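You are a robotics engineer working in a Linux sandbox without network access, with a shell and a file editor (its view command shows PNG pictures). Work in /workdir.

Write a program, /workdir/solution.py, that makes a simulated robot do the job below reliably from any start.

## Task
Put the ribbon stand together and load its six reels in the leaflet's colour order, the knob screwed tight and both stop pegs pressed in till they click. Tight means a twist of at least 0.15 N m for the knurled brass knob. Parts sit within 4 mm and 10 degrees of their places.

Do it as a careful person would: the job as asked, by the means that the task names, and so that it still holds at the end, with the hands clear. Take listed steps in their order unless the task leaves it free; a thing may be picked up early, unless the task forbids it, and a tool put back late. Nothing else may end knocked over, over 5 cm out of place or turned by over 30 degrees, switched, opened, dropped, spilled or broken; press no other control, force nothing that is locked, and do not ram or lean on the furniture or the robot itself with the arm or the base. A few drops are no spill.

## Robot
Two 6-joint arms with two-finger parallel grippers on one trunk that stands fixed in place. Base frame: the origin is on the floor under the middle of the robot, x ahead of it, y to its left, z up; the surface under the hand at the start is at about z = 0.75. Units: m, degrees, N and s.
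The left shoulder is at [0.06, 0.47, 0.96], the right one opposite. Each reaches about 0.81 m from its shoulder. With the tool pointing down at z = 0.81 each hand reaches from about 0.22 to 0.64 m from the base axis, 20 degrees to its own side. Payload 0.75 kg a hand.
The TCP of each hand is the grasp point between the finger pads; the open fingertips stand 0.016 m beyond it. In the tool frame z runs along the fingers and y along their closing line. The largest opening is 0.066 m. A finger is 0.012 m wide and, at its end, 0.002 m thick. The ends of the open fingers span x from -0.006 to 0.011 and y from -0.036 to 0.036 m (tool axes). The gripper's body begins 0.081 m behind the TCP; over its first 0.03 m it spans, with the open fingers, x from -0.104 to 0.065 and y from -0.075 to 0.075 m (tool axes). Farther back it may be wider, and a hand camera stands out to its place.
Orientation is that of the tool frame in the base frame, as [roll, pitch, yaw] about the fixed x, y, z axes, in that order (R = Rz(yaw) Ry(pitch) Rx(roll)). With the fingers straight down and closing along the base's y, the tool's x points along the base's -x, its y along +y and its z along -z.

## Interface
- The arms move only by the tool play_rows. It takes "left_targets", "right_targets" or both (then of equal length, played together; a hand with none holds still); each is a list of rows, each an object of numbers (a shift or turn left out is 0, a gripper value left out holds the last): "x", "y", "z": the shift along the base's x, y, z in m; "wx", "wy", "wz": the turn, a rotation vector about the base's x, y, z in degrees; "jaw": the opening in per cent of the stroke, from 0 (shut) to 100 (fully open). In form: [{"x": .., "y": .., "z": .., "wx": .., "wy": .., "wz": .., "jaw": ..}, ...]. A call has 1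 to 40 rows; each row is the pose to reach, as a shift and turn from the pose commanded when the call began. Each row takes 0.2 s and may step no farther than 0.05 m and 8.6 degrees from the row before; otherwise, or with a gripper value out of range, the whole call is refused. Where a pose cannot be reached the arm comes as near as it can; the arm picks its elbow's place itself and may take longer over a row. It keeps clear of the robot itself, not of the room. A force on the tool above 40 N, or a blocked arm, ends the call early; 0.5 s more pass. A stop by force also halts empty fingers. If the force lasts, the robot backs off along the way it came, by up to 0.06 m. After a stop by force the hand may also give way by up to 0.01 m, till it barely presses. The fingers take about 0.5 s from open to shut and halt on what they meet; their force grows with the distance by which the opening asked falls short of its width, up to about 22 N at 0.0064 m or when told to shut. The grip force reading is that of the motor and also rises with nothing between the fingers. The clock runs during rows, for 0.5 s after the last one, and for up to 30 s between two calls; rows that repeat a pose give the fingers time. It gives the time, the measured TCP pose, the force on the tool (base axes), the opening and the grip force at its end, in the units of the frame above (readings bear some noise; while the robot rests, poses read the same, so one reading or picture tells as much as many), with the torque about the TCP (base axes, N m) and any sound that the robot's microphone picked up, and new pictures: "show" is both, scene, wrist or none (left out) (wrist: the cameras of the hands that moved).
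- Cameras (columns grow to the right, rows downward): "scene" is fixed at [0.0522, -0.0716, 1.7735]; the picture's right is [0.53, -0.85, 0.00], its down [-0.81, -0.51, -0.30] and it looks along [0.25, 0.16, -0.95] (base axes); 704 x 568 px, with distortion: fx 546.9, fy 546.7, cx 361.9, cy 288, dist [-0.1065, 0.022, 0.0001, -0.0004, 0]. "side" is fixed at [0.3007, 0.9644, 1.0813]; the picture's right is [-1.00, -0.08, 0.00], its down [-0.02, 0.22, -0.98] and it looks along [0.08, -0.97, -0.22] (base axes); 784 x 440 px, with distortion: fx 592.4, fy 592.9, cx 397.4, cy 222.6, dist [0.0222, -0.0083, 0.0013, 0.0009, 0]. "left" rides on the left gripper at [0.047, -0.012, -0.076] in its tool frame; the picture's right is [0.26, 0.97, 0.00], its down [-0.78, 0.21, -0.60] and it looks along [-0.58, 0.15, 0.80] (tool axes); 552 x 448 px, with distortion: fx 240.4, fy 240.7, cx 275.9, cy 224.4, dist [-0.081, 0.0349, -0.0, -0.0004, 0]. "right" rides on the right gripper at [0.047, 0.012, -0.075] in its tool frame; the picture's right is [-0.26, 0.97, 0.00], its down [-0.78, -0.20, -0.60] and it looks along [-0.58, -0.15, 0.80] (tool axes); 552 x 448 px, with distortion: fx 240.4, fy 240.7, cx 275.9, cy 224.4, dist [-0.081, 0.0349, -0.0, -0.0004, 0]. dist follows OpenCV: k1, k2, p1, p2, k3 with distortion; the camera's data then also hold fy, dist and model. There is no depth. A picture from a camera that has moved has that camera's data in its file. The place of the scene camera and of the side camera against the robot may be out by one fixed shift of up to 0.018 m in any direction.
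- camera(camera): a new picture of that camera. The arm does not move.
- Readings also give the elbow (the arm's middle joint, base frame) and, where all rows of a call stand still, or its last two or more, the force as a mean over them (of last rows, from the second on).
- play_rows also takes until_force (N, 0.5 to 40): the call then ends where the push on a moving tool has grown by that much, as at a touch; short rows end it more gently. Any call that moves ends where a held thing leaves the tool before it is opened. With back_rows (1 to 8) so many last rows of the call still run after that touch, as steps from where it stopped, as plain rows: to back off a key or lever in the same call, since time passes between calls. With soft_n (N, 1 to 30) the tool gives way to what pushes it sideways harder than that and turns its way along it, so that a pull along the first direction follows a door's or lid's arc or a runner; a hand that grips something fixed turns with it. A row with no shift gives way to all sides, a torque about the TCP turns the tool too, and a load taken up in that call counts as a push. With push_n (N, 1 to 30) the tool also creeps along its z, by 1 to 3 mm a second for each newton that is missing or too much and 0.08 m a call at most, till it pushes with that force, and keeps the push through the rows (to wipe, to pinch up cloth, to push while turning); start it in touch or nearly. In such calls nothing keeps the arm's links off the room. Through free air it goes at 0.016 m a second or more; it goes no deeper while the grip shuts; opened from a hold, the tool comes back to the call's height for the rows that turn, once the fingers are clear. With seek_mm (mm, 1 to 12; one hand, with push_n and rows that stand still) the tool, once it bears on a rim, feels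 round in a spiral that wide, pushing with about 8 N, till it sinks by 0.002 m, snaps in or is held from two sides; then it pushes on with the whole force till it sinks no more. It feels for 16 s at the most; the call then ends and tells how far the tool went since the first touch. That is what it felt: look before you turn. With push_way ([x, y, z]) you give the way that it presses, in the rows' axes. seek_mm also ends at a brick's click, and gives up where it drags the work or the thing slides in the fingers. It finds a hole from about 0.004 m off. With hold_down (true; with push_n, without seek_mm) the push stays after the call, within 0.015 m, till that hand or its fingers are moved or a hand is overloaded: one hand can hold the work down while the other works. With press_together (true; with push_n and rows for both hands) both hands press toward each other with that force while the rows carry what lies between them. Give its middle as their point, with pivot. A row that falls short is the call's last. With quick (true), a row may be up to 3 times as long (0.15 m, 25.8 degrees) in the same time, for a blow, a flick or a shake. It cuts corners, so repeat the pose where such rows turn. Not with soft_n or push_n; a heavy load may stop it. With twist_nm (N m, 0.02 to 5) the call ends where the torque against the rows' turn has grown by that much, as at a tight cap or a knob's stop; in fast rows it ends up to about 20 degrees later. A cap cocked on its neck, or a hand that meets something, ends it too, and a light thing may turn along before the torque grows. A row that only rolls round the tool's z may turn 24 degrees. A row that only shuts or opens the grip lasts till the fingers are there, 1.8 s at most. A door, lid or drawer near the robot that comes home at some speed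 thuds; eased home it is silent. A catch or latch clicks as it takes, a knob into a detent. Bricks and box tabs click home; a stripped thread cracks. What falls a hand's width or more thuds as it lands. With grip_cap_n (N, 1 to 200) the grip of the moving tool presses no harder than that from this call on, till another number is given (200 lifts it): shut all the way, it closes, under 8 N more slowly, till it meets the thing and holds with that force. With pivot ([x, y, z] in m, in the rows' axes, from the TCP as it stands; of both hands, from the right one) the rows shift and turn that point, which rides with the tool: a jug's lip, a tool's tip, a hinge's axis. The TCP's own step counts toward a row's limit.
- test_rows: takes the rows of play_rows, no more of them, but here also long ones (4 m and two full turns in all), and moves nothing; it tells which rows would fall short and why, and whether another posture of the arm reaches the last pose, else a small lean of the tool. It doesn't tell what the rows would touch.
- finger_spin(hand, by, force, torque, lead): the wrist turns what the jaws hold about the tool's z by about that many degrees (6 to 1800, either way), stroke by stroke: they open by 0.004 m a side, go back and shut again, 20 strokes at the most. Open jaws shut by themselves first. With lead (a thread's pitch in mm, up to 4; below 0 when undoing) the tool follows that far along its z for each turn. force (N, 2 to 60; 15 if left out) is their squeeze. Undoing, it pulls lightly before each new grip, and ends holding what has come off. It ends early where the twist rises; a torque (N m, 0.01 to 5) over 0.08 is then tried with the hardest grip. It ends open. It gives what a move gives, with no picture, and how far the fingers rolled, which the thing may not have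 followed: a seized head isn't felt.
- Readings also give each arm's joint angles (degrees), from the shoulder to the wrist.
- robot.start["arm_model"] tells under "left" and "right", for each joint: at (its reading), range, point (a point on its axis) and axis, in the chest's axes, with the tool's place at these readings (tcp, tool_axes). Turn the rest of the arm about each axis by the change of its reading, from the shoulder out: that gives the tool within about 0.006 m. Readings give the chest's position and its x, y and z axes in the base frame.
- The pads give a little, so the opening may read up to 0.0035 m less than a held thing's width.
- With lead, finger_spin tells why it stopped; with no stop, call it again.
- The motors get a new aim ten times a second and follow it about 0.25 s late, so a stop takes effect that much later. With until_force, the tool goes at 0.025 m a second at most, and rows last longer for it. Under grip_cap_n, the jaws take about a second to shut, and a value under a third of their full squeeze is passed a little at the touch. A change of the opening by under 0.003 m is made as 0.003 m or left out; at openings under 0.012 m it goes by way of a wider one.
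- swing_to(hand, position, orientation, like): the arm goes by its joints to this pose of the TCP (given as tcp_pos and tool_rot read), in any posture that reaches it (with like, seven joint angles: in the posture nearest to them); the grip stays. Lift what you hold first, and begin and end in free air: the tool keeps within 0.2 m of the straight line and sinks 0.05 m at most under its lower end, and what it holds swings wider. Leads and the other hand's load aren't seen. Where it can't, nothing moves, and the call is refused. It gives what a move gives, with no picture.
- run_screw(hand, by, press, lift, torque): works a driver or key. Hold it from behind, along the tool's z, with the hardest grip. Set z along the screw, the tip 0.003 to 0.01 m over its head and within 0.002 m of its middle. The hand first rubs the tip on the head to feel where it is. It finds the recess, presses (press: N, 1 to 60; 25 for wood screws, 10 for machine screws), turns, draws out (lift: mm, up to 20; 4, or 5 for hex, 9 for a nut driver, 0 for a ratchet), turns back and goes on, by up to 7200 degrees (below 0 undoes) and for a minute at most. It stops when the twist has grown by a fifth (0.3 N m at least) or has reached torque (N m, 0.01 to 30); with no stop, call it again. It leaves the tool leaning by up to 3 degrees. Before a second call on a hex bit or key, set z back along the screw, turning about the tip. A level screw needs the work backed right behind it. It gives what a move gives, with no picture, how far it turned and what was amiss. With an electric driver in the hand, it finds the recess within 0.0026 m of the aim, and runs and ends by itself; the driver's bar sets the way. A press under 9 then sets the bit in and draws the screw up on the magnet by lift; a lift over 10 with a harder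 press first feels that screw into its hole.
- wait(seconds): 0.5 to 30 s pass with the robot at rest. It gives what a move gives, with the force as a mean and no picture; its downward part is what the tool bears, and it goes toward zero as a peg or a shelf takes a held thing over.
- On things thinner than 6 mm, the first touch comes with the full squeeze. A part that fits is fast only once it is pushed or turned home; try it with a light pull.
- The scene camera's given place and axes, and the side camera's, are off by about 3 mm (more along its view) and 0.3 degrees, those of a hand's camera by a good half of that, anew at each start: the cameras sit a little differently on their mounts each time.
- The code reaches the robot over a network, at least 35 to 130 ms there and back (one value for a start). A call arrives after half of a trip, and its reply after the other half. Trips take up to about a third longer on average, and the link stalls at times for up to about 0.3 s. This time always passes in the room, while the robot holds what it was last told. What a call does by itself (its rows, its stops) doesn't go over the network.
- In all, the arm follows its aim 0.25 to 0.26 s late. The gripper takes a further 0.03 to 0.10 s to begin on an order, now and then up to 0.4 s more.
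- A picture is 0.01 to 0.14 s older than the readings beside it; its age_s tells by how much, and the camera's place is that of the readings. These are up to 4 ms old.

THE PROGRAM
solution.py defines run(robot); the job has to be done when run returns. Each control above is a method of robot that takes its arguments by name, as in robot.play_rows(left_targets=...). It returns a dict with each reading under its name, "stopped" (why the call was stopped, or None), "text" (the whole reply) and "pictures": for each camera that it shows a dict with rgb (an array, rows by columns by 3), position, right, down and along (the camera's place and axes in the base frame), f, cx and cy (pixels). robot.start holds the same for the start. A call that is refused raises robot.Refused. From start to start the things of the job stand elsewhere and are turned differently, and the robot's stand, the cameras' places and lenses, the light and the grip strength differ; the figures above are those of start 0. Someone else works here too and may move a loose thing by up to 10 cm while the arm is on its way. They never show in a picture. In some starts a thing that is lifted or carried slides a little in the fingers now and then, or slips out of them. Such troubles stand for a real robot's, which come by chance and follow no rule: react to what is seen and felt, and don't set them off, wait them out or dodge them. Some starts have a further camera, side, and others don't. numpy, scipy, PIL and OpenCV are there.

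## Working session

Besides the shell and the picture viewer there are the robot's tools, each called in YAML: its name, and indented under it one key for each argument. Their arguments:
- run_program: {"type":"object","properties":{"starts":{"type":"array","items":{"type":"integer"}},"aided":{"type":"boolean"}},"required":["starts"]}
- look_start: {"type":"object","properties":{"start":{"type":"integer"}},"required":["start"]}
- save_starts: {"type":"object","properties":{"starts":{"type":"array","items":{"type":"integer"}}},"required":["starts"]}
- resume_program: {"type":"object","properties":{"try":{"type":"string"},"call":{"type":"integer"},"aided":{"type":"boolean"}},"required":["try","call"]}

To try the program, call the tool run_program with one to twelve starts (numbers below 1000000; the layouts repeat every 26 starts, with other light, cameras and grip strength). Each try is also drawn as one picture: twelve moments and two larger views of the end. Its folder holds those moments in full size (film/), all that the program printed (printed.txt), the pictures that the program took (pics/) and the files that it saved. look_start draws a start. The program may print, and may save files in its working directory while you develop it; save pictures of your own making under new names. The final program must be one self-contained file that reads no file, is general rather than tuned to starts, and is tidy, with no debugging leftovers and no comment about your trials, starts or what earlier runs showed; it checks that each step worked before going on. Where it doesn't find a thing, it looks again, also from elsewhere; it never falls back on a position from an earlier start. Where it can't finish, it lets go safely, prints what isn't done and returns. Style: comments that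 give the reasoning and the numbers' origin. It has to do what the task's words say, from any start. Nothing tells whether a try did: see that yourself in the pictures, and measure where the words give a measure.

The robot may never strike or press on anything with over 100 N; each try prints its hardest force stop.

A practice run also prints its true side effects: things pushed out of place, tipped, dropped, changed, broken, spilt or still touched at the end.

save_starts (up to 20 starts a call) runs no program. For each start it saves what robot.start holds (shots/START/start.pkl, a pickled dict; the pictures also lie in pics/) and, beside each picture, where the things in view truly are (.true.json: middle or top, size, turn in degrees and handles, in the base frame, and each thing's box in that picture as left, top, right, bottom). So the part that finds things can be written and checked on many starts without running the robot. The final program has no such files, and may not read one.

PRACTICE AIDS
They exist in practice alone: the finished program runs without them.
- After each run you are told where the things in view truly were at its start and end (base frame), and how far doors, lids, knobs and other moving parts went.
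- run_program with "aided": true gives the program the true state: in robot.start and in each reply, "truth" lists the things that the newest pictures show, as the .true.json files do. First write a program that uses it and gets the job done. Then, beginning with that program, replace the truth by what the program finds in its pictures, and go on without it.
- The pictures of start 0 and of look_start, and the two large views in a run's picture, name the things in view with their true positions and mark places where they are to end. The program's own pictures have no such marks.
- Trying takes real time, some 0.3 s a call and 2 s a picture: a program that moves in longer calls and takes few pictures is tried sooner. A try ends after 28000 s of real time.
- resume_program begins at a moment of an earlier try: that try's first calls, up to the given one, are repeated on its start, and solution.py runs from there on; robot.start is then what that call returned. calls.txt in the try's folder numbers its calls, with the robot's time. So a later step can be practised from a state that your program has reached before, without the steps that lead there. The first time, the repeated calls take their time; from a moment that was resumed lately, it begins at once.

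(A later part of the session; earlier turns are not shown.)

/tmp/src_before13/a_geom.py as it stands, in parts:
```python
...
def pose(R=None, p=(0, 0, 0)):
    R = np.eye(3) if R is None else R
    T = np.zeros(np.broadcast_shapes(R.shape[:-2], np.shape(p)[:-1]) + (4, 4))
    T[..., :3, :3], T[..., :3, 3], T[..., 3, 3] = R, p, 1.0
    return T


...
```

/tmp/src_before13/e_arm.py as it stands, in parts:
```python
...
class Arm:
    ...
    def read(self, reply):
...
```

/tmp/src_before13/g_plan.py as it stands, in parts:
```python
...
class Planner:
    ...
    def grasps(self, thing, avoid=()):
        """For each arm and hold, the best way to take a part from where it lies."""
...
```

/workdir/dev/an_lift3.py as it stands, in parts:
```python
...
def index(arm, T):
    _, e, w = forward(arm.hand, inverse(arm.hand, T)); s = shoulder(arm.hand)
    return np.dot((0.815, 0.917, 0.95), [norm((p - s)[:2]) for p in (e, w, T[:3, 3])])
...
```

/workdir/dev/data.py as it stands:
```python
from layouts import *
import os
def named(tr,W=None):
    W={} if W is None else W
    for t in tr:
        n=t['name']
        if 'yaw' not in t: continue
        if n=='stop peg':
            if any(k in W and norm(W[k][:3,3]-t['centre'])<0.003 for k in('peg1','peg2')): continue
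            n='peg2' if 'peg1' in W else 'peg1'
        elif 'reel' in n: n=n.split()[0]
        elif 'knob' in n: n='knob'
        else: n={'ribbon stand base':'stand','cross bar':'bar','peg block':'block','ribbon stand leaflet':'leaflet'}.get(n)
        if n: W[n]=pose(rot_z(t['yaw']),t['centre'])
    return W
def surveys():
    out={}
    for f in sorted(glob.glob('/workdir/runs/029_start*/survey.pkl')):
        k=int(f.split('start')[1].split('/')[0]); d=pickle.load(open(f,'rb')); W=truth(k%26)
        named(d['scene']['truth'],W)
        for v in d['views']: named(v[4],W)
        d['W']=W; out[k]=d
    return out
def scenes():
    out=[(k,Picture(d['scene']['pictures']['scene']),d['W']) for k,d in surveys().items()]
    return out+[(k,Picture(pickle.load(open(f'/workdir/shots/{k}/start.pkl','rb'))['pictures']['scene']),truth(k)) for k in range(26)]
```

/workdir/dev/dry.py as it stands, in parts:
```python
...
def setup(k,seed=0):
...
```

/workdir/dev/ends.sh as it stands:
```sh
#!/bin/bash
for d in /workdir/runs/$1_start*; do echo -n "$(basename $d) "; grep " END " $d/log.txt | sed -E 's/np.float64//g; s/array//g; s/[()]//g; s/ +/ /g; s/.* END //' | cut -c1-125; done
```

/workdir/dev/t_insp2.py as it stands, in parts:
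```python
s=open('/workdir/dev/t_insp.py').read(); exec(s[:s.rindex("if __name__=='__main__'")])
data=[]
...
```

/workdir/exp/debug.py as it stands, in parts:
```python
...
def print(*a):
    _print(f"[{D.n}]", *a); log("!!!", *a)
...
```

run_program:
  starts: [208,215,218,233,226,209,231,232,211,213,220,222]
  aided: true

```text
start 208: the program ran to its end; ended at 1145 s after 752 calls; force stops 0; side effects: none; picture: runs/053_start208/film.png
truly, at the start (base frame, m): ribbon stand base middle [0.495, 0.116, 0.82], turned 77.0 degrees; cross bar middle [0.269, 0.06, 0.758], turned -83.0 degrees; purple ribbon reel middle [0.266, 0.238, 0.762], turned 24.0 degrees; blue ribbon reel middle [0.328, 0.352, 0.762], turned -144.0 degrees; green ribbon reel middle [0.439, -0.048, 0.762], turned 98.0 degrees; yellow ribbon reel middle [0.426, 0.286, 0.762], turned 48.0 degrees; pink ribbon reel middle [0.285, -0.155, 0.762], turned -135.0 degrees; red ribbon reel middle [0.614, -0.18, 0.762], turned -173.0 degrees; knurled brass knob middle [0.338, -0.075, 0.758], turned 79.0 degrees; stop peg middle [0.378, 0.145, 0.756], turned -35.0 degrees; stop peg middle [0.427, -0.214, 0.756], turned 11.0 degrees; peg block middle [0.35, 0.025, 0.758], turned -90.0 degrees; spacer strip middle [0.37, -0.35, 0.754], turned -88.0 degrees; ribbon stand leaflet middle [0.707, 0.097, 0.883], turned -91.0 degrees; spacer strip middle [0.37, -0.403, 0.754], turned -91.0 degrees; purple album page middle [0.545, -0.34, 0.77], turned -89.0 degrees
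truly, at the end (base frame, m): ribbon stand base middle [0.468, 0.131, 0.82], turned 88.0 degrees; cross bar middle [0.468, 0.13, 0.873], turned -93.0 degrees; purple ribbon reel middle [0.464, 0.05, 0.872], turned 177.0 degrees; blue ribbon reel middle [0.466, 0.076, 0.872], turned -3.0 degrees; green ribbon reel middle [0.467, 0.102, 0.872], turned 179.0 degrees; yellow ribbon reel middle [0.469, 0.159, 0.872], turned 177.0 degrees; pink ribbon reel middle [0.47, 0.184, 0.872], turned -3.0 degrees; red ribbon reel middle [0.472, 0.21, 0.872], turned 177.0 degrees; knurled brass knob middle [0.468, 0.131, 0.889], turned 50.0 degrees; stop peg middle [0.473, 0.234, 0.881], turned 93.0 degrees; stop peg middle [0.463, 0.027, 0.881], turned -68.0 degrees; teal t-shirt middle [0.413, 0.552, 0.772], its own corners (two of the hem, then the upper outer ends) [[0.361, 0.545, 0.755], [0.38, 0.553, 0.752], [0.45, 0.495, 0.751], [0.328, 0.63, 0.751]], the middle of its top edge [0.46, 0.596, 0.752], 23% lying open; album back board middle [0.37, -0.65, 0.788], turned -90.0 degrees; spacer strip middle [0.37, -0.509, 0.754], turned -92.0 degrees; spacer strip middle [0.37, -0.456, 0.754], turned -89.0 degrees; spacer strip middle [0.37, -0.403, 0.754], turned -91.0 degrees
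[751] Done: the stand is together, loaded and pegged.
calls 751 t 1144 cpu 116

start 215: the program ran to its end; ended at 1216 s after 770 calls; force stops 0; side effects: none; picture: runs/053_start215/film.png
truly, at the start (base frame, m): ribbon stand base middle [0.474, 0.039, 0.82], turned -70.0 degrees; cross bar middle [0.299, 0.047, 0.758], turned 95.0 degrees; purple ribbon reel middle [0.416, 0.213, 0.762], turned -171.0 degrees; blue ribbon reel middle [0.497, 0.212, 0.762], turned -17.0 degrees; green ribbon reel middle [0.327, -0.241, 0.762], turned -96.0 degrees; yellow ribbon reel middle [0.281, 0.287, 0.762], turned -21.0 degrees; pink ribbon reel middle [0.504, -0.165, 0.762], turned 94.0 degrees; red ribbon reel middle [0.518, -0.262, 0.762], turned 40.0 degrees; knurled brass knob middle [0.405, -0.197, 0.758], turned 39.0 degrees; stop peg middle [0.261, -0.155, 0.756], turned -142.0 degrees; stop peg middle [0.242, 0.023, 0.756], turned 30.0 degrees; peg block middle [0.35, -0.075, 0.758], turned -90.0 degrees; spacer strip middle [0.37, -0.45, 0.754], turned -88.0 degrees; ribbon stand leaflet middle [0.681, -0.079, 0.883], turned -87.0 degrees; purple album page middle [0.545, -0.44, 0.77], turned -89.0 degrees; spacer strip middle [0.37, -0.503, 0.754], turned -91.0 degrees
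truly, at the end (base frame, m): ribbon stand base middle [0.406, 0.049, 0.82], turned -73.0 degrees; cross bar middle [0.406, 0.049, 0.873], turned 106.0 degrees; purple ribbon reel middle [0.383, 0.126, 0.871], turned 16.0 degrees; blue ribbon reel middle [0.391, 0.101, 0.871], turned -164.0 degrees; green ribbon reel middle [0.398, 0.076, 0.871], turned -164.0 degrees; yellow ribbon reel middle [0.413, 0.023, 0.872], turned 16.0 degrees; pink ribbon reel middle [0.421, -0.003, 0.872], turned 16.0 degrees; red ribbon reel middle [0.428, -0.028, 0.872], turned 16.0 degrees; knurled brass knob middle [0.406, 0.049, 0.889], turned 148.0 degrees; stop peg middle [0.435, -0.051, 0.881], turned -65.0 degrees; stop peg middle [0.377, 0.149, 0.881], turned 104.0 degrees; spacer strip middle [0.37, -0.556, 0.754], turned -89.0 degrees; spacer strip middle [0.37, -0.609, 0.754], turned -92.0 degrees; spacer strip middle [0.37, -0.503, 0.754], turned -91.0 degrees; teal t-shirt middle [0.412, 0.452, 0.772], its own corners (two of the hem, then the upper outer ends) [[0.361, 0.445, 0.755], [0.38, 0.453, 0.752], [0.45, 0.395, 0.751], [0.328, 0.53, 0.751]], the middle of its top edge [0.46, 0.496, 0.752], 23% lying open; spacer strip middle [0.37, -0.45, 0.754], turned -88.0 degrees
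[769] Done: the stand is together, loaded and pegged.
calls 769 t 1215 cpu 115

start 218: the program ran to its end; ended at 1157 s after 734 calls; force stops 0; side effects: none; picture: runs/053_start218/film.png
truly, at the start (base frame, m): ribbon stand base middle [0.528, 0.184, 0.82], turned 87.0 degrees; cross bar middle [0.337, 0.23, 0.758], turned 101.0 degrees; purple ribbon reel middle [0.322, -0.028, 0.762], turned 37.0 degrees; blue ribbon reel middle [0.38, 0.398, 0.762], turned 94.0 degrees; green ribbon reel middle [0.425, -0.126, 0.762], turned 7.0 degrees; yellow ribbon reel middle [0.571, 0.37, 0.762], turned 21.0 degrees; pink ribbon reel middle [0.451, -0.027, 0.762], turned -98.0 degrees; red ribbon reel middle [0.581, -0.087, 0.762], turned -28.0 degrees; knurled brass knob middle [0.53, 0.036, 0.758], turned 27.0 degrees; stop peg middle [0.34, -0.109, 0.756], turned 165.0 degrees; stop peg middle [0.609, -0.181, 0.756], turned 7.0 degrees; peg block middle [0.4, 0.075, 0.758], turned -90.0 degrees; spacer strip middle [0.42, -0.3, 0.754], turned -88.0 degrees; spacer strip middle [0.42, -0.353, 0.754], turned -91.0 degrees; ribbon stand leaflet middle [0.744, 0.109, 0.883], turned -92.0 degrees
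truly, at the end (base frame, m): ribbon stand base middle [0.501, 0.184, 0.82], turned 75.0 degrees; cross bar middle [0.5, 0.184, 0.873], turned 75.0 degrees; purple ribbon reel middle [0.479, 0.107, 0.872], turned -32.0 degrees; blue ribbon reel middle [0.486, 0.132, 0.872], turned -39.0 degrees; green ribbon reel middle [0.492, 0.156, 0.872], turned -15.0 degrees; yellow ribbon reel middle [0.508, 0.211, 0.871], turned 165.0 degrees; pink ribbon reel middle [0.515, 0.237, 0.871], turned -15.0 degrees; red ribbon reel middle [0.522, 0.262, 0.871], turned 165.0 degrees; knurled brass knob middle [0.501, 0.184, 0.889], turned 26.0 degrees; stop peg middle [0.472, 0.084, 0.881], turned -97.0 degrees; stop peg middle [0.528, 0.285, 0.881], turned 45.0 degrees; teal t-shirt middle [0.462, 0.602, 0.772], its own corners (two of the hem, then the upper outer ends) [[0.411, 0.595, 0.755], [0.43, 0.604, 0.752], [0.5, 0.545, 0.751], [0.378, 0.68, 0.751]], the middle of its top edge [0.51, 0.647, 0.752], 23% lying open; album back board middle [0.42, -0.6, 0.788], turned -90.0 degrees; spacer strip middle [0.42, -0.459, 0.754], turned -92.0 degrees; spacer strip middle [0.42, -0.406, 0.754], turned -89.0 degrees; blue album page middle [0.595, -0.6, 0.77], turned -88.0 degrees
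[32] cross bar: the stand is not where it was
[733] Done: the stand is together, loaded and pegged.
calls 733 t 1156 cpu 123

start 233: the program ran to its end; ended at 1149 s after 769 calls; force stops 0; side effects: none; picture: runs/053_start233/film.png
truly, at the start (base frame, m): ribbon stand base middle [0.506, 0.004, 0.82], turned 70.0 degrees; cross bar middle [0.237, 0.151, 0.758], turned -84.0 degrees; purple ribbon reel middle [0.32, 0.328, 0.762], turned -117.0 degrees; blue ribbon reel middle [0.36, 0.164, 0.762], turned 174.0 degrees; green ribbon reel middle [0.257, -0.042, 0.762], turned -143.0 degrees; yellow ribbon reel middle [0.498, 0.261, 0.762], turned 86.0 degrees; pink ribbon reel middle [0.372, -0.083, 0.762], turned -93.0 degrees; red ribbon reel middle [0.448, -0.157, 0.762], turned -92.0 degrees; knurled brass knob middle [0.398, 0.243, 0.758], turned 89.0 degrees; stop peg middle [0.547, -0.192, 0.756], turned -49.0 degrees; stop peg middle [0.343, -0.151, 0.756], turned 136.0 degrees; peg block middle [0.35, 0.025, 0.758], turned -90.0 degrees; spacer strip middle [0.37, -0.35, 0.754], turned -88.0 degrees; spacer strip middle [0.37, -0.403, 0.754], turned -91.0 degrees; purple album page middle [0.545, -0.34, 0.77], turned -89.0 degrees; spacer strip middle [0.37, -0.456, 0.754], turned -89.0 degrees
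truly, at the end (base frame, m): ribbon stand base middle [0.451, 0.092, 0.82], turned 81.0 degrees; cross bar middle [0.451, 0.092, 0.873], turned 81.0 degrees; purple ribbon reel middle [0.439, 0.012, 0.872], turned -9.0 degrees; blue ribbon reel middle [0.443, 0.038, 0.872], turned 171.0 degrees; green ribbon reel middle [0.447, 0.064, 0.872], turned -9.0 degrees; yellow ribbon reel middle [0.456, 0.119, 0.871], turned 70.0 degrees; pink ribbon reel middle [0.46, 0.145, 0.871], turned -9.0 degrees; red ribbon reel middle [0.464, 0.171, 0.872], turned 171.0 degrees; knurled brass knob middle [0.451, 0.092, 0.889], turned 98.0 degrees; stop peg middle [0.467, 0.195, 0.881], turned 98.0 degrees; stop peg middle [0.435, -0.011, 0.881], turned -95.0 degrees; teal t-shirt middle [0.412, 0.552, 0.772], its own corners (two of the hem, then the upper outer ends) [[0.361, 0.545, 0.755], [0.38, 0.554, 0.752], [0.45, 0.495, 0.751], [0.328, 0.63, 0.751]], the middle of its top edge [0.46, 0.597, 0.752], 23% lying open; album back board middle [0.37, -0.65, 0.788], turned -90.0 degrees; spacer strip middle [0.37, -0.509, 0.754], turned -92.0 degrees; spacer strip middle [0.37, -0.456, 0.754], turned -89.0 degrees; spacer strip middle [0.37, -0.403, 0.754], turned -91.0 degrees
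[768] Done: the stand is together, loaded and pegged.
calls 768 t 1148 cpu 109

start 226: the program ran to its end; ended at 1286 s after 823 calls; force stops 0; side effects: none; picture: runs/053_start226/film.png
truly, at the start (base frame, m): ribbon stand base middle [0.534, -0.028, 0.82], turned -4.0 degrees; cross bar middle [0.3, -0.049, 0.758], turned 75.0 degrees; purple ribbon reel middle [0.392, 0.131, 0.762], turned 119.0 degrees; blue ribbon reel middle [0.563, 0.086, 0.762], turned 151.0 degrees; green ribbon reel middle [0.313, -0.269, 0.762], turned -33.0 degrees; yellow ribbon reel middle [0.576, 0.198, 0.762], turned 129.0 degrees; pink ribbon reel middle [0.417, -0.245, 0.762], turned 174.0 degrees; red ribbon reel middle [0.604, -0.301, 0.762], turned -124.0 degrees; knurled brass knob middle [0.384, -0.029, 0.758], turned -20.0 degrees; stop peg middle [0.371, -0.37, 0.756], turned 20.0 degrees; stop peg middle [0.481, -0.117, 0.756], turned -176.0 degrees; peg block middle [0.4, -0.125, 0.758], turned -90.0 degrees; spacer strip middle [0.42, -0.5, 0.754], turned -88.0 degrees; purple album page middle [0.595, -0.49, 0.77], turned -89.0 degrees; spacer strip middle [0.42, -0.553, 0.754], turned -91.0 degrees; spacer strip middle [0.42, -0.606, 0.754], turned -89.0 degrees
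truly, at the end (base frame, m): ribbon stand base middle [0.436, 0.136, 0.82], turned -94.0 degrees; cross bar middle [0.436, 0.136, 0.873], turned 86.0 degrees; purple ribbon reel middle [0.441, 0.217, 0.872], turned 176.0 degrees; blue ribbon reel middle [0.44, 0.191, 0.872], turned -4.0 degrees; green ribbon reel middle [0.438, 0.163, 0.872], turned 176.0 degrees; yellow ribbon reel middle [0.434, 0.108, 0.872], turned 176.0 degrees; pink ribbon reel middle [0.432, 0.083, 0.872], turned -4.0 degrees; red ribbon reel middle [0.43, 0.056, 0.872], turned 174.0 degrees; knurled brass knob middle [0.436, 0.136, 0.889], turned 11.0 degrees; stop peg middle [0.429, 0.033, 0.881], turned -104.0 degrees; stop peg middle [0.443, 0.24, 0.881], turned 87.0 degrees; spacer strip middle [0.42, -0.553, 0.754], turned -91.0 degrees; spacer strip middle [0.42, -0.606, 0.754], turned -89.0 degrees; spacer strip middle [0.42, -0.5, 0.754], turned -88.0 degrees; spacer strip middle [0.42, -0.659, 0.754], turned -92.0 degrees; teal t-shirt middle [0.463, 0.402, 0.772], its own corners (two of the hem, then the upper outer ends) [[0.411, 0.395, 0.755], [0.43, 0.403, 0.752], [0.5, 0.345, 0.751], [0.378, 0.48, 0.751]], the middle of its top edge [0.51, 0.446, 0.752], 23% lying open
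[344] green reel: the green reel is not where it was
[810] slide blue reel -2.8 [-80.6 -51.7 -26.2  28.9  53.8  81.3]
[822] Done: the stand is together, loaded and pegged.
calls 822 t 1285 cpu 152

start 209: the program ran to its end; ended at 1411 s after 935 calls; force stops 0; side effects: none; picture: runs/053_start209/film.png
truly, at the start (base frame, m): ribbon stand base middle [0.582, -0.017, 0.82], turned -179.0 degrees; cross bar middle [0.365, 0.001, 0.758], turned -96.0 degrees; purple ribbon reel middle [0.516, 0.188, 0.762], turned -119.0 degrees; blue ribbon reel middle [0.457, 0.092, 0.762], turned 121.0 degrees; green ribbon reel middle [0.436, -0.115, 0.762], turned 6.0 degrees; yellow ribbon reel middle [0.661, 0.303, 0.762], turned 151.0 degrees; pink ribbon reel middle [0.496, -0.229, 0.762], turned -49.0 degrees; red ribbon reel middle [0.643, -0.157, 0.762], turned 50.0 degrees; knurled brass knob middle [0.53, -0.11, 0.758], turned -127.0 degrees; stop peg middle [0.559, -0.178, 0.756], turned -102.0 degrees; stop peg middle [0.552, 0.086, 0.756], turned -34.0 degrees; peg block middle [0.45, -0.025, 0.758], turned -90.0 degrees; spacer strip middle [0.47, -0.4, 0.754], turned -88.0 degrees
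truly, at the end (base frame, m): ribbon stand base middle [0.474, 0.14, 0.82], turned -98.0 degrees; cross bar middle [0.474, 0.141, 0.873], turned -98.0 degrees; purple ribbon reel middle [0.485, 0.221, 0.872], turned -8.0 degrees; blue ribbon reel middle [0.481, 0.194, 0.872], turned 172.0 degrees; green ribbon reel middle [0.478, 0.169, 0.872], turned 145.0 degrees; yellow ribbon reel middle [0.47, 0.113, 0.871], turned 172.0 degrees; pink ribbon reel middle [0.466, 0.087, 0.871], turned 172.0 degrees; red ribbon reel middle [0.463, 0.062, 0.871], turned -8.0 degrees; knurled brass knob middle [0.474, 0.14, 0.889], turned -114.0 degrees; stop peg middle [0.488, 0.244, 0.881], turned 90.0 degrees; stop peg middle [0.459, 0.038, 0.881], turned -91.0 degrees; spacer strip middle [0.47, -0.559, 0.754], turned -92.0 degrees; spacer strip middle [0.47, -0.506, 0.754], turned -89.0 degrees; teal t-shirt middle [0.512, 0.502, 0.772], its own corners (two of the hem, then the upper outer ends) [[0.461, 0.495, 0.755], [0.48, 0.503, 0.752], [0.55, 0.445, 0.751], [0.428, 0.58, 0.751]], the middle of its top edge [0.56, 0.546, 0.752], 23% lying open; album back board middle [0.47, -0.7, 0.788], turned -90.0 degrees; spacer strip middle [0.47, -0.453, 0.754], turned -91.0 degrees
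[568] blue reel: the blue reel is not where it was
[934] Done: the stand is together, loaded and pegged.
calls 934 t 1410 cpu 165

start 231: the program ran to its end; ended at 1039 s after 705 calls; force stops 0; side effects: none; picture: runs/053_start231/film.png
truly, at the start (base frame, m): ribbon stand base middle [0.425, 0.09, 0.82], turned -91.0 degrees; cross bar middle [0.216, 0.118, 0.758], turned -101.0 degrees; purple ribbon reel middle [0.301, 0.185, 0.762], turned -126.0 degrees; blue ribbon reel middle [0.336, 0.401, 0.762], turned 145.0 degrees; green ribbon reel middle [0.488, -0.069, 0.762], turned -148.0 degrees; yellow ribbon reel middle [0.313, 0.294, 0.762], turned 117.0 degrees; pink ribbon reel middle [0.265, -0.122, 0.762], turned 19.0 degrees; red ribbon reel middle [0.447, -0.177, 0.762], turned -9.0 degrees; knurled brass knob middle [0.406, -0.067, 0.758], turned 24.0 degrees; stop peg middle [0.284, -0.056, 0.756], turned 158.0 degrees; stop peg middle [0.207, -0.198, 0.756], turned -86.0 degrees; peg block middle [0.3, 0.025, 0.758], turned -90.0 degrees; ribbon stand leaflet middle [0.65, 0.112, 0.883], turned -89.0 degrees; spacer strip middle [0.32, -0.35, 0.754], turned -88.0 degrees; spacer strip middle [0.32, -0.403, 0.754], turned -91.0 degrees; purple album page middle [0.495, -0.34, 0.77], turned -89.0 degrees
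truly, at the end (base frame, m): ribbon stand base middle [0.427, 0.09, 0.82], turned -96.0 degrees; cross bar middle [0.427, 0.091, 0.873], turned 84.0 degrees; purple ribbon reel middle [0.436, 0.17, 0.872], turned -6.0 degrees; blue ribbon reel middle [0.433, 0.145, 0.872], turned 174.0 degrees; green ribbon reel middle [0.43, 0.118, 0.872], turned 174.0 degrees; yellow ribbon reel middle [0.424, 0.062, 0.872], turned 174.0 degrees; pink ribbon reel middle [0.421, 0.037, 0.872], turned 174.0 degrees; red ribbon reel middle [0.418, 0.01, 0.872], turned 175.0 degrees; knurled brass knob middle [0.427, 0.09, 0.889], turned -115.0 degrees; stop peg middle [0.438, 0.194, 0.881], turned 79.0 degrees; stop peg middle [0.207, -0.198, 0.756], turned -86.0 degrees; teal t-shirt middle [0.363, 0.552, 0.772], its own corners (two of the hem, then the upper outer ends) [[0.311, 0.545, 0.755], [0.33, 0.553, 0.752], [0.4, 0.495, 0.751], [0.278, 0.63, 0.751]], the middle of its top edge [0.41, 0.596, 0.752], 23% lying open; album back board middle [0.32, -0.65, 0.788], turned -90.0 degrees; spacer strip middle [0.32, -0.509, 0.754], turned -92.0 degrees; spacer strip middle [0.32, -0.456, 0.754], turned -89.0 degrees; blue album page middle [0.495, -0.65, 0.77], turned -89.0 degrees
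[698] second stop peg: no hand can get at the stop peg
[699] second stop peg: no hand can get at the stop peg
[700] second stop peg: no hand can get at the stop peg
[701] second stop peg: no hand can get at the stop peg
[702] second stop peg: no hand can get at the stop peg
[703] second stop peg: no hand can get at the stop peg
[704] second stop peg: no hand can get at the stop peg
[704] gave up at: second stop peg
[704] Not done: second stop peg, checking the reels' places
calls 704 t 1027 cpu 103

start 232: the program ran to its end; ended at 1036 s after 691 calls; force stops 0; side effects: none; picture: runs/053_start232/film.png
truly, at the start (base frame, m): ribbon stand base middle [0.498, 0.205, 0.82], turned 81.0 degrees; cross bar middle [0.264, 0.002, 0.758], turned -93.0 degrees; purple ribbon reel middle [0.366, 0.127, 0.762], turned -115.0 degrees; blue ribbon reel middle [0.56, 0.431, 0.762], turned -168.0 degrees; green ribbon reel middle [0.366, -0.107, 0.762], turned 96.0 degrees; yellow ribbon reel middle [0.328, 0.359, 0.762], turned 79.0 degrees; pink ribbon reel middle [0.545, -0.023, 0.762], turned -25.0 degrees; red ribbon reel middle [0.528, -0.123, 0.762], turned 174.0 degrees; knurled brass knob middle [0.413, 0.062, 0.758], turned -6.0 degrees; stop peg middle [0.47, 0.021, 0.756], turned 102.0 degrees; stop peg middle [0.438, -0.095, 0.756], turned 15.0 degrees; peg block middle [0.35, 0.025, 0.758], turned -90.0 degrees; ribbon stand leaflet middle [0.705, 0.155, 0.883], turned -89.0 degrees; spacer strip middle [0.37, -0.35, 0.754], turned -88.0 degrees; spacer strip middle [0.37, -0.403, 0.754], turned -91.0 degrees; teal t-shirt middle [0.412, 0.552, 0.772], its own corners (two of the hem, then the upper outer ends) [[0.361,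 0.545, 0.755], [0.38, 0.554, 0.752], [0.45, 0.495, 0.751], [0.328, 0.63, 0.751]], the middle of its top edge [0.46, 0.597, 0.752], 23% lying open
truly, at the end (base frame, m): ribbon stand base middle [0.421, 0.299, 0.82], turned 65.0 degrees; cross bar middle [0.421, 0.298, 0.873], turned -114.0 degrees; purple ribbon reel middle [0.388, 0.225, 0.872], turned 156.0 degrees; blue ribbon reel middle [0.399, 0.249, 0.872], turned 156.0 degrees; green ribbon reel middle [0.409, 0.272, 0.872], turned -24.0 degrees; yellow ribbon reel middle [0.433, 0.324, 0.872], turned -9.0 degrees; pink ribbon reel middle [0.444, 0.347, 0.872], turned 156.0 degrees; red ribbon reel middle [0.454, 0.37, 0.872], turned -24.0 degrees; knurled brass knob middle [0.421, 0.299, 0.889], turned 15.0 degrees; stop peg middle [0.378, 0.203, 0.881], turned -114.0 degrees; stop peg middle [0.464, 0.393, 0.881], turned 45.0 degrees; teal t-shirt middle [0.412, 0.552, 0.772], its own corners (two of the hem, then the upper outer ends) [[0.361, 0.545, 0.755], [0.38, 0.554, 0.752], [0.45, 0.495, 0.751], [0.328, 0.63, 0.751]], the middle of its top edge [0.46, 0.597, 0.752], 23% lying open; album back board middle [0.37, -0.65, 0.788], turned -90.0 degrees; spacer strip middle [0.37, -0.509, 0.754], turned -92.0 degrees; spacer strip middle [0.37, -0.456, 0.754], turned -89.0 degrees; spacer strip middle [0.37, -0.403, 0.754], turned -91.0 degrees
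[690] Done: the stand is together, loaded and pegged.
calls 690 t 1035 cpu 108

start 211: the program ran to its end; ended at 1143 s after 761 calls; force stops 0; side effects: none; picture: runs/053_start211/film.png
truly, at the start (base frame, m): ribbon stand base middle [0.449, 0.101, 0.82], turned 97.0 degrees; cross bar middle [0.222, -0.07, 0.758], turned -103.0 degrees; purple ribbon reel middle [0.244, 0.238, 0.762], turned -12.0 degrees; blue ribbon reel middle [0.376, 0.259, 0.762], turned -1.0 degrees; green ribbon reel middle [0.275, -0.231, 0.762], turned 15.0 degrees; yellow ribbon reel middle [0.468, 0.322, 0.762], turned 97.0 degrees; pink ribbon reel middle [0.447, -0.064, 0.762], turned -102.0 degrees; red ribbon reel middle [0.397, -0.265, 0.762], turned 74.0 degrees; knurled brass knob middle [0.353, -0.15, 0.758], turned 150.0 degrees; stop peg middle [0.318, 0.216, 0.756], turned 124.0 degrees; stop peg middle [0.293, 0.121, 0.756], turned 0.0 degrees; peg block middle [0.3, -0.025, 0.758], turned -90.0 degrees; purple album page middle [0.495, -0.39, 0.77], turned -89.0 degrees; ribbon stand leaflet middle [0.643, 0.082, 0.883], turned -87.0 degrees; spacer strip middle [0.32, -0.4, 0.754], turned -88.0 degrees; spacer strip middle [0.32, -0.453, 0.754], turned -91.0 degrees
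truly, at the end (base frame, m): ribbon stand base middle [0.453, 0.1, 0.82], turned 94.0 degrees; cross bar middle [0.453, 0.1, 0.873], turned -86.0 degrees; purple ribbon reel middle [0.459, 0.02, 0.872], turned -176.0 degrees; blue ribbon reel middle [0.457, 0.047, 0.872], turned -176.0 degrees; green ribbon reel middle [0.455, 0.072, 0.872], turned 12.0 degrees; yellow ribbon reel middle [0.451, 0.128, 0.872], turned 5.0 degrees; pink ribbon reel middle [0.449, 0.154, 0.872], turned 4.0 degrees; red ribbon reel middle [0.447, 0.179, 0.872], turned -176.0 degrees; knurled brass knob middle [0.453, 0.1, 0.889], turned 36.0 degrees; stop peg middle [0.445, 0.204, 0.881], turned 88.0 degrees; stop peg middle [0.46, -0.004, 0.881], turned -82.0 degrees; teal t-shirt middle [0.363, 0.502, 0.772], its own corners (two of the hem, then the upper outer ends) [[0.311, 0.495, 0.755], [0.33, 0.503, 0.752], [0.4, 0.445, 0.751], [0.278, 0.58, 0.751]], the middle of its top edge [0.41, 0.546, 0.752], 23% lying open; spacer strip middle [0.32, -0.559, 0.754], turned -92.0 degrees; spacer strip middle [0.32, -0.506, 0.754], turned -89.0 degrees; album back board middle [0.32, -0.7, 0.788], turned -90.0 degrees; white album page middle [0.495, -0.545, 0.77], turned -92.0 degrees
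[760] Done: the stand is together, loaded and pegged.
calls 760 t 1143 cpu 100

start 213: the program ran to its end; ended at 1061 s after 689 calls; force stops 0; side effects: none; picture: runs/053_start213/film.png
truly, at the start (base frame, m): ribbon stand base middle [0.423, 0.076, 0.82], turned -82.0 degrees; cross bar middle [0.23, 0.006, 0.758], turned 79.0 degrees; purple ribbon reel middle [0.218, 0.31, 0.762], turned 2.0 degrees; blue ribbon reel middle [0.421, 0.296, 0.762], turned 177.0 degrees; green ribbon reel middle [0.259, -0.181, 0.762], turned -71.0 degrees; yellow ribbon reel middle [0.53, 0.336, 0.762], turned -85.0 degrees; pink ribbon reel middle [0.402, -0.125, 0.762], turned -93.0 degrees; red ribbon reel middle [0.492, -0.098, 0.762], turned -2.0 degrees; knurled brass knob middle [0.3, 0.222, 0.758], turned 114.0 degrees; stop peg middle [0.428, 0.384, 0.756], turned -58.0 degrees; stop peg middle [0.3, -0.064, 0.756], turned -143.0 degrees; peg block middle [0.3, 0.025, 0.758], turned -90.0 degrees; ribbon stand leaflet middle [0.652, 0.024, 0.883], turned -91.0 degrees; spacer strip middle [0.32, -0.35, 0.754], turned -88.0 degrees; purple album page middle [0.495, -0.34, 0.77], turned -89.0 degrees; spacer strip middle [0.32, -0.403, 0.754], turned -91.0 degrees
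truly, at the end (base frame, m): ribbon stand base middle [0.426, 0.075, 0.82], turned -87.0 degrees; cross bar middle [0.426, 0.075, 0.873], turned 93.0 degrees; purple ribbon reel middle [0.421, 0.156, 0.872], turned 5.0 degrees; blue ribbon reel middle [0.423, 0.129, 0.872], turned 3.0 degrees; green ribbon reel middle [0.424, 0.103, 0.872], turned -177.0 degrees; yellow ribbon reel middle [0.427, 0.047, 0.872], turned 3.0 degrees; pink ribbon reel middle [0.429, 0.021, 0.872], turned -177.0 degrees; red ribbon reel middle [0.43, -0.006, 0.872], turned -177.0 degrees; knurled brass knob middle [0.426, 0.075, 0.889], turned 107.0 degrees; stop peg middle [0.42, 0.179, 0.881], turned 87.0 degrees; stop peg middle [0.432, -0.029, 0.881], turned -88.0 degrees; teal t-shirt middle [0.362, 0.552, 0.772], its own corners (two of the hem, then the upper outer ends) [[0.311, 0.545, 0.755], [0.33, 0.554, 0.752], [0.4, 0.495, 0.751], [0.278, 0.63, 0.751]], the middle of its top edge [0.41, 0.597, 0.752], 23% lying open; album back board middle [0.32, -0.65, 0.788], turned -90.0 degrees; spacer strip middle [0.32, -0.509, 0.754], turned -92.0 degrees; spacer strip middle [0.32, -0.456, 0.754], turned -89.0 degrees; blue album page middle [0.495, -0.65, 0.77], turned -88.0 degrees
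[688] Done: the stand is together, loaded and pegged.
calls 688 t 1059 cpu 93

start 220: the program ran to its end; ended at 1223 s after 805 calls; force stops 0; side effects: none; picture: runs/053_start220/film.png
truly, at the start (base frame, m): ribbon stand base middle [0.544, -0.016, 0.82], turned 114.0 degrees; cross bar middle [0.297, 0.112, 0.758], turned -82.0 degrees; purple ribbon reel middle [0.501, 0.265, 0.762], turned 163.0 degrees; blue ribbon reel middle [0.524, 0.174, 0.762], turned 57.0 degrees; green ribbon reel middle [0.393, -0.139, 0.762], turned -179.0 degrees; yellow ribbon reel middle [0.347, 0.345, 0.762], turned 52.0 degrees; pink ribbon reel middle [0.397, 0.176, 0.762], turned 35.0 degrees; red ribbon reel middle [0.592, -0.229, 0.762], turned 165.0 degrees; knurled brass knob middle [0.299, -0.239, 0.758], turned -109.0 degrees; stop peg middle [0.516, -0.172, 0.756], turned 66.0 degrees; stop peg middle [0.46, -0.212, 0.756], turned 72.0 degrees; peg block middle [0.4, -0.025, 0.758], turned -90.0 degrees; spacer strip middle [0.42, -0.4, 0.754], turned -88.0 degrees; spacer strip middle [0.42, -0.453, 0.754], turned -91.0 degrees; purple album page middle [0.595, -0.39, 0.77], turned -89.0 degrees; spacer strip middle [0.42, -0.506, 0.754], turned -89.0 degrees
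truly, at the end (base frame, m): ribbon stand base middle [0.386, 0.164, 0.82], turned 98.0 degrees; cross bar middle [0.386, 0.165, 0.873], turned -82.0 degrees; purple ribbon reel middle [0.396, 0.086, 0.871], turned 8.0 degrees; blue ribbon reel middle [0.393, 0.112, 0.871], turned 8.0 degrees; green ribbon reel middle [0.389, 0.139, 0.872], turned 8.0 degrees; yellow ribbon reel middle [0.382, 0.192, 0.872], turned -62.0 degrees; pink ribbon reel middle [0.379, 0.217, 0.872], turned -172.0 degrees; red ribbon reel middle [0.375, 0.243, 0.872], turned 8.0 degrees; knurled brass knob middle [0.386, 0.164, 0.889], turned -64.0 degrees; stop peg middle [0.372, 0.268, 0.881], turned 89.0 degrees; stop peg middle [0.4, 0.061, 0.881], turned -70.0 degrees; teal t-shirt middle [0.463, 0.502, 0.772], its own corners (two of the hem, then the upper outer ends) [[0.411, 0.495, 0.755], [0.43, 0.503, 0.752], [0.5, 0.445, 0.751], [0.378, 0.58, 0.751]], the middle of its top edge [0.51, 0.546, 0.752], 23% lying open; spacer strip middle [0.42, -0.559, 0.754], turned -92.0 degrees; spacer strip middle [0.42, -0.506, 0.754], turned -89.0 degrees; album back board middle [0.42, -0.7, 0.788], turned -90.0 degrees; spacer strip middle [0.42, -0.453, 0.754], turned -91.0 degrees
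[804] Done: the stand is together, loaded and pegged.
calls 804 t 1222 cpu 121

start 222: the program ran to its end; ended at 1117 s after 767 calls; force stops 0; side effects: none; picture: runs/053_start222/film.png
truly, at the start (base frame, m): ribbon stand base middle [0.413, 0.027, 0.82], turned -88.0 degrees; cross bar middle [0.23, 0.034, 0.758], turned -104.0 degrees; purple ribbon reel middle [0.305, 0.282, 0.762], turned 25.0 degrees; blue ribbon reel middle [0.445, 0.208, 0.762], turned -152.0 degrees; green ribbon reel middle [0.23, -0.153, 0.762], turned -104.0 degrees; yellow ribbon reel middle [0.466, 0.378, 0.762], turned 157.0 degrees; pink ribbon reel middle [0.367, -0.175, 0.762], turned -165.0 degrees; red ribbon reel middle [0.347, -0.263, 0.762], turned -92.0 degrees; knurled brass knob middle [0.253, 0.41, 0.758], turned 137.0 degrees; stop peg middle [0.293, -0.182, 0.756], turned 142.0 degrees; stop peg middle [0.436, -0.111, 0.756], turned -9.0 degrees; peg block middle [0.3, -0.025, 0.758], turned -90.0 degrees; ribbon stand leaflet middle [0.616, -0.042, 0.883], turned -96.0 degrees; teal t-shirt middle [0.362, 0.502, 0.772], its own corners (two of the hem, then the upper outer ends) [[0.311, 0.495, 0.755], [0.33, 0.504, 0.752], [0.4, 0.445, 0.751], [0.278, 0.58, 0.751]], the middle of its top edge [0.41, 0.547, 0.752], 23% lying open; spacer strip middle [0.32, -0.4, 0.754], turned -88.0 degrees; purple album page middle [0.495, -0.39, 0.77], turned -89.0 degrees
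truly, at the end (base frame, m): ribbon stand base middle [0.39, 0.037, 0.82], turned -94.0 degrees; cross bar middle [0.39, 0.037, 0.873], turned -94.0 degrees; purple ribbon reel middle [0.395, 0.117, 0.872], turned -4.0 degrees; blue ribbon reel middle [0.393, 0.09, 0.872], turned -4.0 degrees; green ribbon reel middle [0.392, 0.065, 0.872], turned -4.0 degrees; yellow ribbon reel middle [0.388, 0.008, 0.872], turned 176.0 degrees; pink ribbon reel middle [0.386, -0.015, 0.872], turned -4.0 degrees; red ribbon reel middle [0.384, -0.044, 0.872], turned 176.0 degrees; knurled brass knob middle [0.39, 0.037, 0.889], turned 42.0 degrees; stop peg middle [0.397, 0.141, 0.881], turned 88.0 degrees; stop peg middle [0.383, -0.067, 0.881], turned -87.0 degrees; teal t-shirt middle [0.362, 0.502, 0.772], its own corners (two of the hem, then the upper outer ends) [[0.311, 0.495, 0.755], [0.33, 0.504, 0.752], [0.4, 0.445, 0.751], [0.278, 0.58, 0.751]], the middle of its top edge [0.41, 0.547, 0.752], 23% lying open; spacer strip middle [0.32, -0.559, 0.754], turned -92.0 degrees; spacer strip middle [0.32, -0.506, 0.754], turned -89.0 degrees; white album page middle [0.495, -0.545, 0.77], turned -92.0 degrees; album back board middle [0.32, -0.7, 0.788], turned -90.0 degrees
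[766] Done: the stand is together, loaded and pegged.
calls 766 t 1116 cpu 109
```

```bash
cd /workdir; cat dev/dry_state.py | head -40; grep -n "PLATFORM\|platform" /tmp/src_before12/*.py | head -20; for d in runs/0[34]*_start{23,49,75,101}; do [ -f $d/log.txt ] && echo $d && grep "PICK stop\|Done\|Not done" $d/log.txt; done; dev/ends.sh 053
```

```text
src = open("dry.py").read(); exec(src[:src.index("def dry(")])
def load(path, k=0):
    c = setup(k); st = pickle.load(open(path, "rb"))
    for a, d in zip(c.arms, st["arms"]): a.__dict__.update(d)
    for t, (local, who, rest, missing, *firm) in zip(c.parts, st["parts"]):
        t.local, t.rest, t.missing, t.firm = local, t.kind.rests[rest], missing, any(firm)
        t.carrier = None if who is None else c.arms[list(SIDE).index(who)] if isinstance(who, str) else c.parts[who]
    c.leaflet.local = st["leaflet"]; c.__dict__.update(st["cell"]); c.bare, c.clutter = (m.astype(float) for m in st["maps"])
    return c
def dry_place(c, tag=""):
    p = Planner(c); ways = [BAR_WAY, KNOB_WAY] + END_WAYS; out = [tag]; t0 = time.time()
    for it in range(16):
        S0 = c.stand.pose
        now = p.work_costs(S0[None], ways)[0]
        if now <= 4: break
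        g, run, inw = p.stand_run(ways)
        if g is None: out.append(f"NONE {now:.1f}"); break
        if inw:
            t = inw[0]; cc, gg, s = p.lay_down(t, p.grasps(t), None, [Thing("room", LOADED, place=run[-1])], run[1:])
            if gg is None: out.append(f"CANT {t.name[:4]}"); p.failures[t] += 1; continue
            out.append(f"aside {t.name[:4]} {cc:.1f}"); t.put(s); continue
        f = lambda T: f"({T[0,3]*1000:.0f},{T[1,3]*1000:.0f},{bearing(T[:3,0]):.0f})"
        out.append(f"{f(S0)}-{len(run)}>{f(run[-1])} {desc(g)} w{p.work_costs(run[-1:], ways)[0]:.1f} blk{p.gaps(run, c.block).min()*1000:.0f} lf{p.gaps(run, c.leaflet).min()*1000:.0f}")
        c.stand.put(run[-1])
    print(*out, f"{time.time()-t0:.0f}s", sep=" | ", flush=True)
if __name__ == "__main__": dry_place(load(sys.argv[1]))
/tmp/src_before12/d_find.py:64:    # Nearer and farther, the platform and the wall are as grey as the table and run on past its end.
/tmp/src_before12/e_arm.py:33:# The robot refuses to come nearer to its own platform than this box.
/tmp/src_before12/e_arm.py:34:PLATFORM = Kind(Shape().box((-0.2, -0.6, 0.0), (0.187, 0.6, 0.842), "steel", edges=False))
/tmp/src_before12/e_arm.py:120:    def off_platform(self, q, width):
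/tmp/src_before12/e_arm.py:121:        """The room to the platform as the robot reckons it, which is without the offsets."""
/tmp/src_before12/e_arm.py:123:        return (PLATFORM.shape.distance(centres) - radii).min(-1)
/tmp/src_before12/e_arm.py:139:        room = np.minimum(room, self.off_platform(q[able], width).min(1))
/tmp/src_before12/e_arm.py:322:            return np.minimum(least, self.off_platform(np.array(postures), width))
/tmp/src_before12/f_cell.py:24:        self.leaflet, self.platform = Thing("leaflet", LEAFLET), Thing("platform", PLATFORM, place=np.eye(4))
/tmp/src_before12/f_cell.py:46:        return [thing for thing in (self.platform, self.leaflet, *self.parts)
/tmp/src_before12/f_cell.py:95:                if self.obstacles(self.platform).clearance(*arm.balls(arm.margins(T)[0], STROKE)).min() < 0.04:
/tmp/src_before12/f_cell.py:133:        parts = [part for part in self.known(self.platform, self.leaflet) if not any(map(part.rides, self.arms))]
/tmp/src_before12/g_plan.py:133:        obstacles = Obstacles([self.cell.leaflet, self.cell.platform], self.cell.clutter)
runs/045_start75
 622  951.6 PICK stop peg left tilt 12 cost 0.5 at [279.8 -54.  756.5] final True
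 680 1022.0 PICK stop peg right tilt 20 cost 5.0 at [ 495.7 -417.4  756.9] final True
 683 1030.5 PICK stop peg right tilt 0 cost 5.2 at [ 495.  -417.4  757.9] final False
 686 1037.3 PICK stop peg right tilt 12 cost 5.4 at [ 494.1 -410.7  757.7] final True
 689 1041.9 PICK stop peg right tilt 28 cost 5.1 at [ 492.6 -411.8  758.8] final True
 692 1048.4 PICK stop peg right tilt 12 cost 6.1 at [ 494.4 -418.4  758.7] final True
 695 1055.0 PICK stop peg right tilt 36 cost 5.4 at [ 491.6 -419.1  760.5] final True
 701 1068.6 PICK stop peg right tilt 20 cost 5.7 at [ 496.1 -417.2  756.9] final True
 704 1077.6 PICK stop peg right tilt 20 cost 5.5 at [ 494.9 -417.   757.9] final False
 719 1101.0 PICK stop peg right tilt 28 cost 1.1 at [ 569.2 -507.2  756.6] final True
 728 1117.6 PICK stop peg right tilt 20 cost 6.4 at [ 495.9 -417.   756.9] final True
 731 1126.7 PICK stop peg right tilt 0 cost 5.9 at [ 495.  -417.2  757.7] final False
 744 1144.6 PICK stop peg right tilt 36 cost 1.5 at [ 571.1 -459.8  756.5] final True
 753 1161.7 PICK stop peg right tilt 12 cost 1.8 at [ 569.1 -512.3  756.7] final True
 760 1175.2 PICK stop peg right tilt 28 cost 1.9 at [ 570.9 -460.   756.6] final True
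 768 1192.0 !!! Not done: second stop peg
runs/046_start101
  77  166.2 PICK stop peg right tilt 12 cost 0.4 at [280.7 -55.4 756.5] final True
053_start208 [-80.1, -54.0, -28.0, 29.0, 54.0, 80.1] [[104.1, 0.4, 8. ], [-103.1, -0.4, 8. ]] [ 0. 0. 139.] y-38 t0 [ -1. -0. 123.] y179 t
053_start209 [-80.8, -53.5, -28.3, 28.3, 54.6, 79.8] [[-103.9, -0.5, 8. ], [104.1, -0.5, 8. ]] [ -0. 0. 139.] y-16 t0 [ -1. -0.1 123. ] y0
053_start211 [-80.2, -53.1, -28.1, 28.1, 54.1, 79.2] [[104.3, 0.7, 8. ], [-104.2, 0.3, 8. ]] [ 0. 0. 139.] y-58 t0 [ 0. 0. 123.] y-180 t0
053_start213 [-81.2, -54.1, -28.1, 28.0, 54.1, 81.1] [[-104.2, -0.5, 8. ], [104.2, 0.5, 8. ]] [ 0. 0. 139.] y-166 t0 [ 0. 0. 123.] y-180 t
053_start215 [-80.4, -54.1, -28.2, 26.9, 54.1, 80.1] [[104.1, 0.3, 8. ], [-104.1, -0.3, 8. ]] [ 0. 0. 139.] y-139 t0 [ 0. 0. 123.] y179 t0
053_start218 [-79.8, -53.9, -29.1, 28.2, 55.1, 81.0] [[-103.8, 1.2, 8. ], [104.8, -0.9, 8. ]] [ 0. 0. 139.] y-49 t0 [ -0.3 1. 123. ] y0 t0
053_start220 [-79.6, -53.5, -26.2, 27.3, 52.5, 78.8] [[103.9, -0.5, 8. ], [-104.9, 0.6, 8. ]] [ 0. -0. 139.] y-162 t0 [ 1. -0.1 123. ] y-1
053_start222 [-80.2, -53.1, -28.1, 29.1, 52.2, 81.2] [[-104.2, -0.3, 8. ], [104.2, 0.3, 8. ]] [ -0. 0. 139.] y136 t0 [ -0. 0. 123.] y0 t0
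053_start226 [-81.2, -55.1, -27.1, 28.1, 53.1, 80.2] [[103.2, 0.2, 8. ], [-104.2, -0.3, 8. ]] [ -0. 0. 139.] y105 t0 [ -0. 0. 123.] y-180 
053_start231 [-79.5, -54.3, -27.2, 29.2, 54.3, 81.5] [[-103.6, 0.2, 8. ], [ 310.4, -188.6, -117. ]] [ 0. 0. 139.] y-19 t0 [ -1. -0.1 123. 
053_start232 [-80.1, -53.7, -28.6, 28.6, 54.1, 79.2] [[-104.3, 0.6, 8. ], [104.3, -0.6, 8. ]] [ -0. 0. 139.] y-50 t0 [ -0.9 -0.4 123. ] y-
053_start233 [-80.9, -54.6, -28.3, 27.4, 53.8, 80.1] [[104.2, 0.3, 8. ], [-104.2, -0.3, 8. ]] [ 0. 0. 139.] y17 t0 [ 0. 0. 123.] y0 t0
```

```bash
cd /workdir/dev; cat dry.py | head -40; cat > /tmp/t1.py <<'EOF'
import os; os.chdir('/workdir/dev'); import sys; sys.path.insert(0,'.')
s=open('dry_state.py').read(); exec(s[:s.index('if __name__')])
for k in range(26):
    c=setup(k); p=Planner(c); out=[]
    for part in c.parts:
        if part is c.block or part is c.stand: continue
        if not part.known: out.append(part.name+' unknown'); continue
        g=p.grasps(part); cost=g[0].cost if g else np.inf
        if cost>2.0: out.append(f"{part.name} {cost:.1f} n{len(g)} {part.pose[:2,3].round(3)} y{part.yaw():.0f}")
    print(k,out)
EOF
python3 /tmp/t1.py
```

```text
from data import *
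np.set_printoptions(precision=2)
class Fake:
    class Refused(Exception): pass
def setup(k,seed=0):
    d=pickle.load(open(f'/workdir/shots/{k}/start.pkl','rb')); r=Fake(); r.start=d; c=Cell(r); W=truth(k)
    S={kk%26:v for kk,v in SUR.items()}
    if k in S: W=S[k]['W']
    P=Picture((S[k]['scene'] if k in S else d)['pictures']['scene']); P.table=table_colour([P])
    for n,t in dict(stand=c.stand,bar=c.bar,knob=c.knob,block=c.block,peg1=c.pegs[0],peg2=c.pegs[1],**c.reels).items():
        if n in W: t.put(t.rest.at(*W[n][:2,3],bearing(W[n][:3,0])+(180 if 'peg' in n else 0)))
    if 'leaflet' in W: c.leaflet.local=W['leaflet']@pose(rot_x(59.5),(0,-.097,-.1267))
    else: c.leaflet.local=(read_leaflet(P) or (0,pose(rot_z(-90)@rot_x(59.5),(.72,.05,.756))))[1]
    if k in S: c.map_table(P)
    else:
        x,y=CELLS[...,0],CELLS[...,1]; front=min(t.pose[0,3] for t in c.parts if t.known)-.04; right=min(t.pose[1,3] for t in c.parts if t.known)-.04
        left=max(t.pose[1,3] for t in c.parts if t.known)+.08
        c.bare=GRID*ndimage.distance_transform_edt((x>front)&(y>right)&(y<left)); c.clutter=GRID*ndimage.distance_transform_edt((y>right)&(y<left))
    g=np.random.default_rng(k+100*seed)
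    for a in c.arms: a.offset=g.normal(0,1,6)*(1,.5,.6,2.5,1.6,2.5); a.q=PARKED.copy()
    return c
SUR=surveys()
def desc(g): 
    T=g.site@inv(g.hold.part); return f"{g.arm.hand[0]}t{angle_between(T[:3,2],-UP):.0f}"
def dry(k,seed=0):
    t0=time.time(); c=setup(k,seed); p=Planner(c); out=[]; ways=[BAR_WAY,KNOB_WAY]+END_WAYS; S0=c.stand.pose
    def view(): return draw({**{n:t.pose for n,t in c.reels.items() if t.known},**{n:t.pose for n,t in dict(stand=c.stand,bar=c.bar,knob=c.knob,block=c.block,peg1=c.pegs[0],peg2=c.pegs[1]).items() if t.known},'leaflet':pose(rot_z(bearing(c.leaflet.pose[:3,0])),apply(c.leaflet.pose,(0,.19,0)))},[S0])
    now=p.work_costs(c.stand.pose[None],ways)[0]; out.append(f'now {now:.1f}')
    if now>4:
        cost,g,site=p.stand_site(ways)
        if g is None: out.append('NO STAND SITE'); print(k,*out); return view()
        out.append(f'S {cost:.1f} {desc(g)}/{g.cost:.1f} w{p.work_costs(site[None],ways)[0]:.1f}')
        for t in c.parts:
            if t.known and t.kind.opening and t is not c.stand and p.gaps(site,t)<0.012:
                cc,g,s=p.lay_down(t,p.grasps(t),avoid=[Thing('x',STAND,place=site)]); out.append(f'aside {t.name[:4]} {cc:.1f}')
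                if g: t.put(s)
        c.stand.put(site)
    im=view()
    steps=[(c.bar,BAR_WAY),(c.knob,KNOB_WAY)]+[(c.reels[n],reel_way(e,x)) for x,pr in zip(REEL_PLACES,(('green','yellow'),('blue','pink'),('purple','red'))) for e,n in zip((-1,1),pr)]+[(c.pegs[0],peg_way(-1)),(c.pegs[1],peg_way(1))]
    for t,way in steps:
0 []
1 []
2 []
3 []
4 ['stop peg 4.8 n2 [0.53 0.07] y-131']
5 []
6 []
7 []
8 ['cross bar 2.6 n34 [0.23 0.12] y76']
9 []
10 []
11 []
12 []
13 []
14 []
15 []
16 []
17 []
18 ['stop peg 5.2 n11 [ 0.37 -0.37] y-160']
19 []
20 []
21 ['red reel 3.9 n6 [ 0.59 -0.13] y-162']
22 []
23 ['stop peg inf n0 [ 0.21 -0.2 ] y94']
24 []
25 []
```

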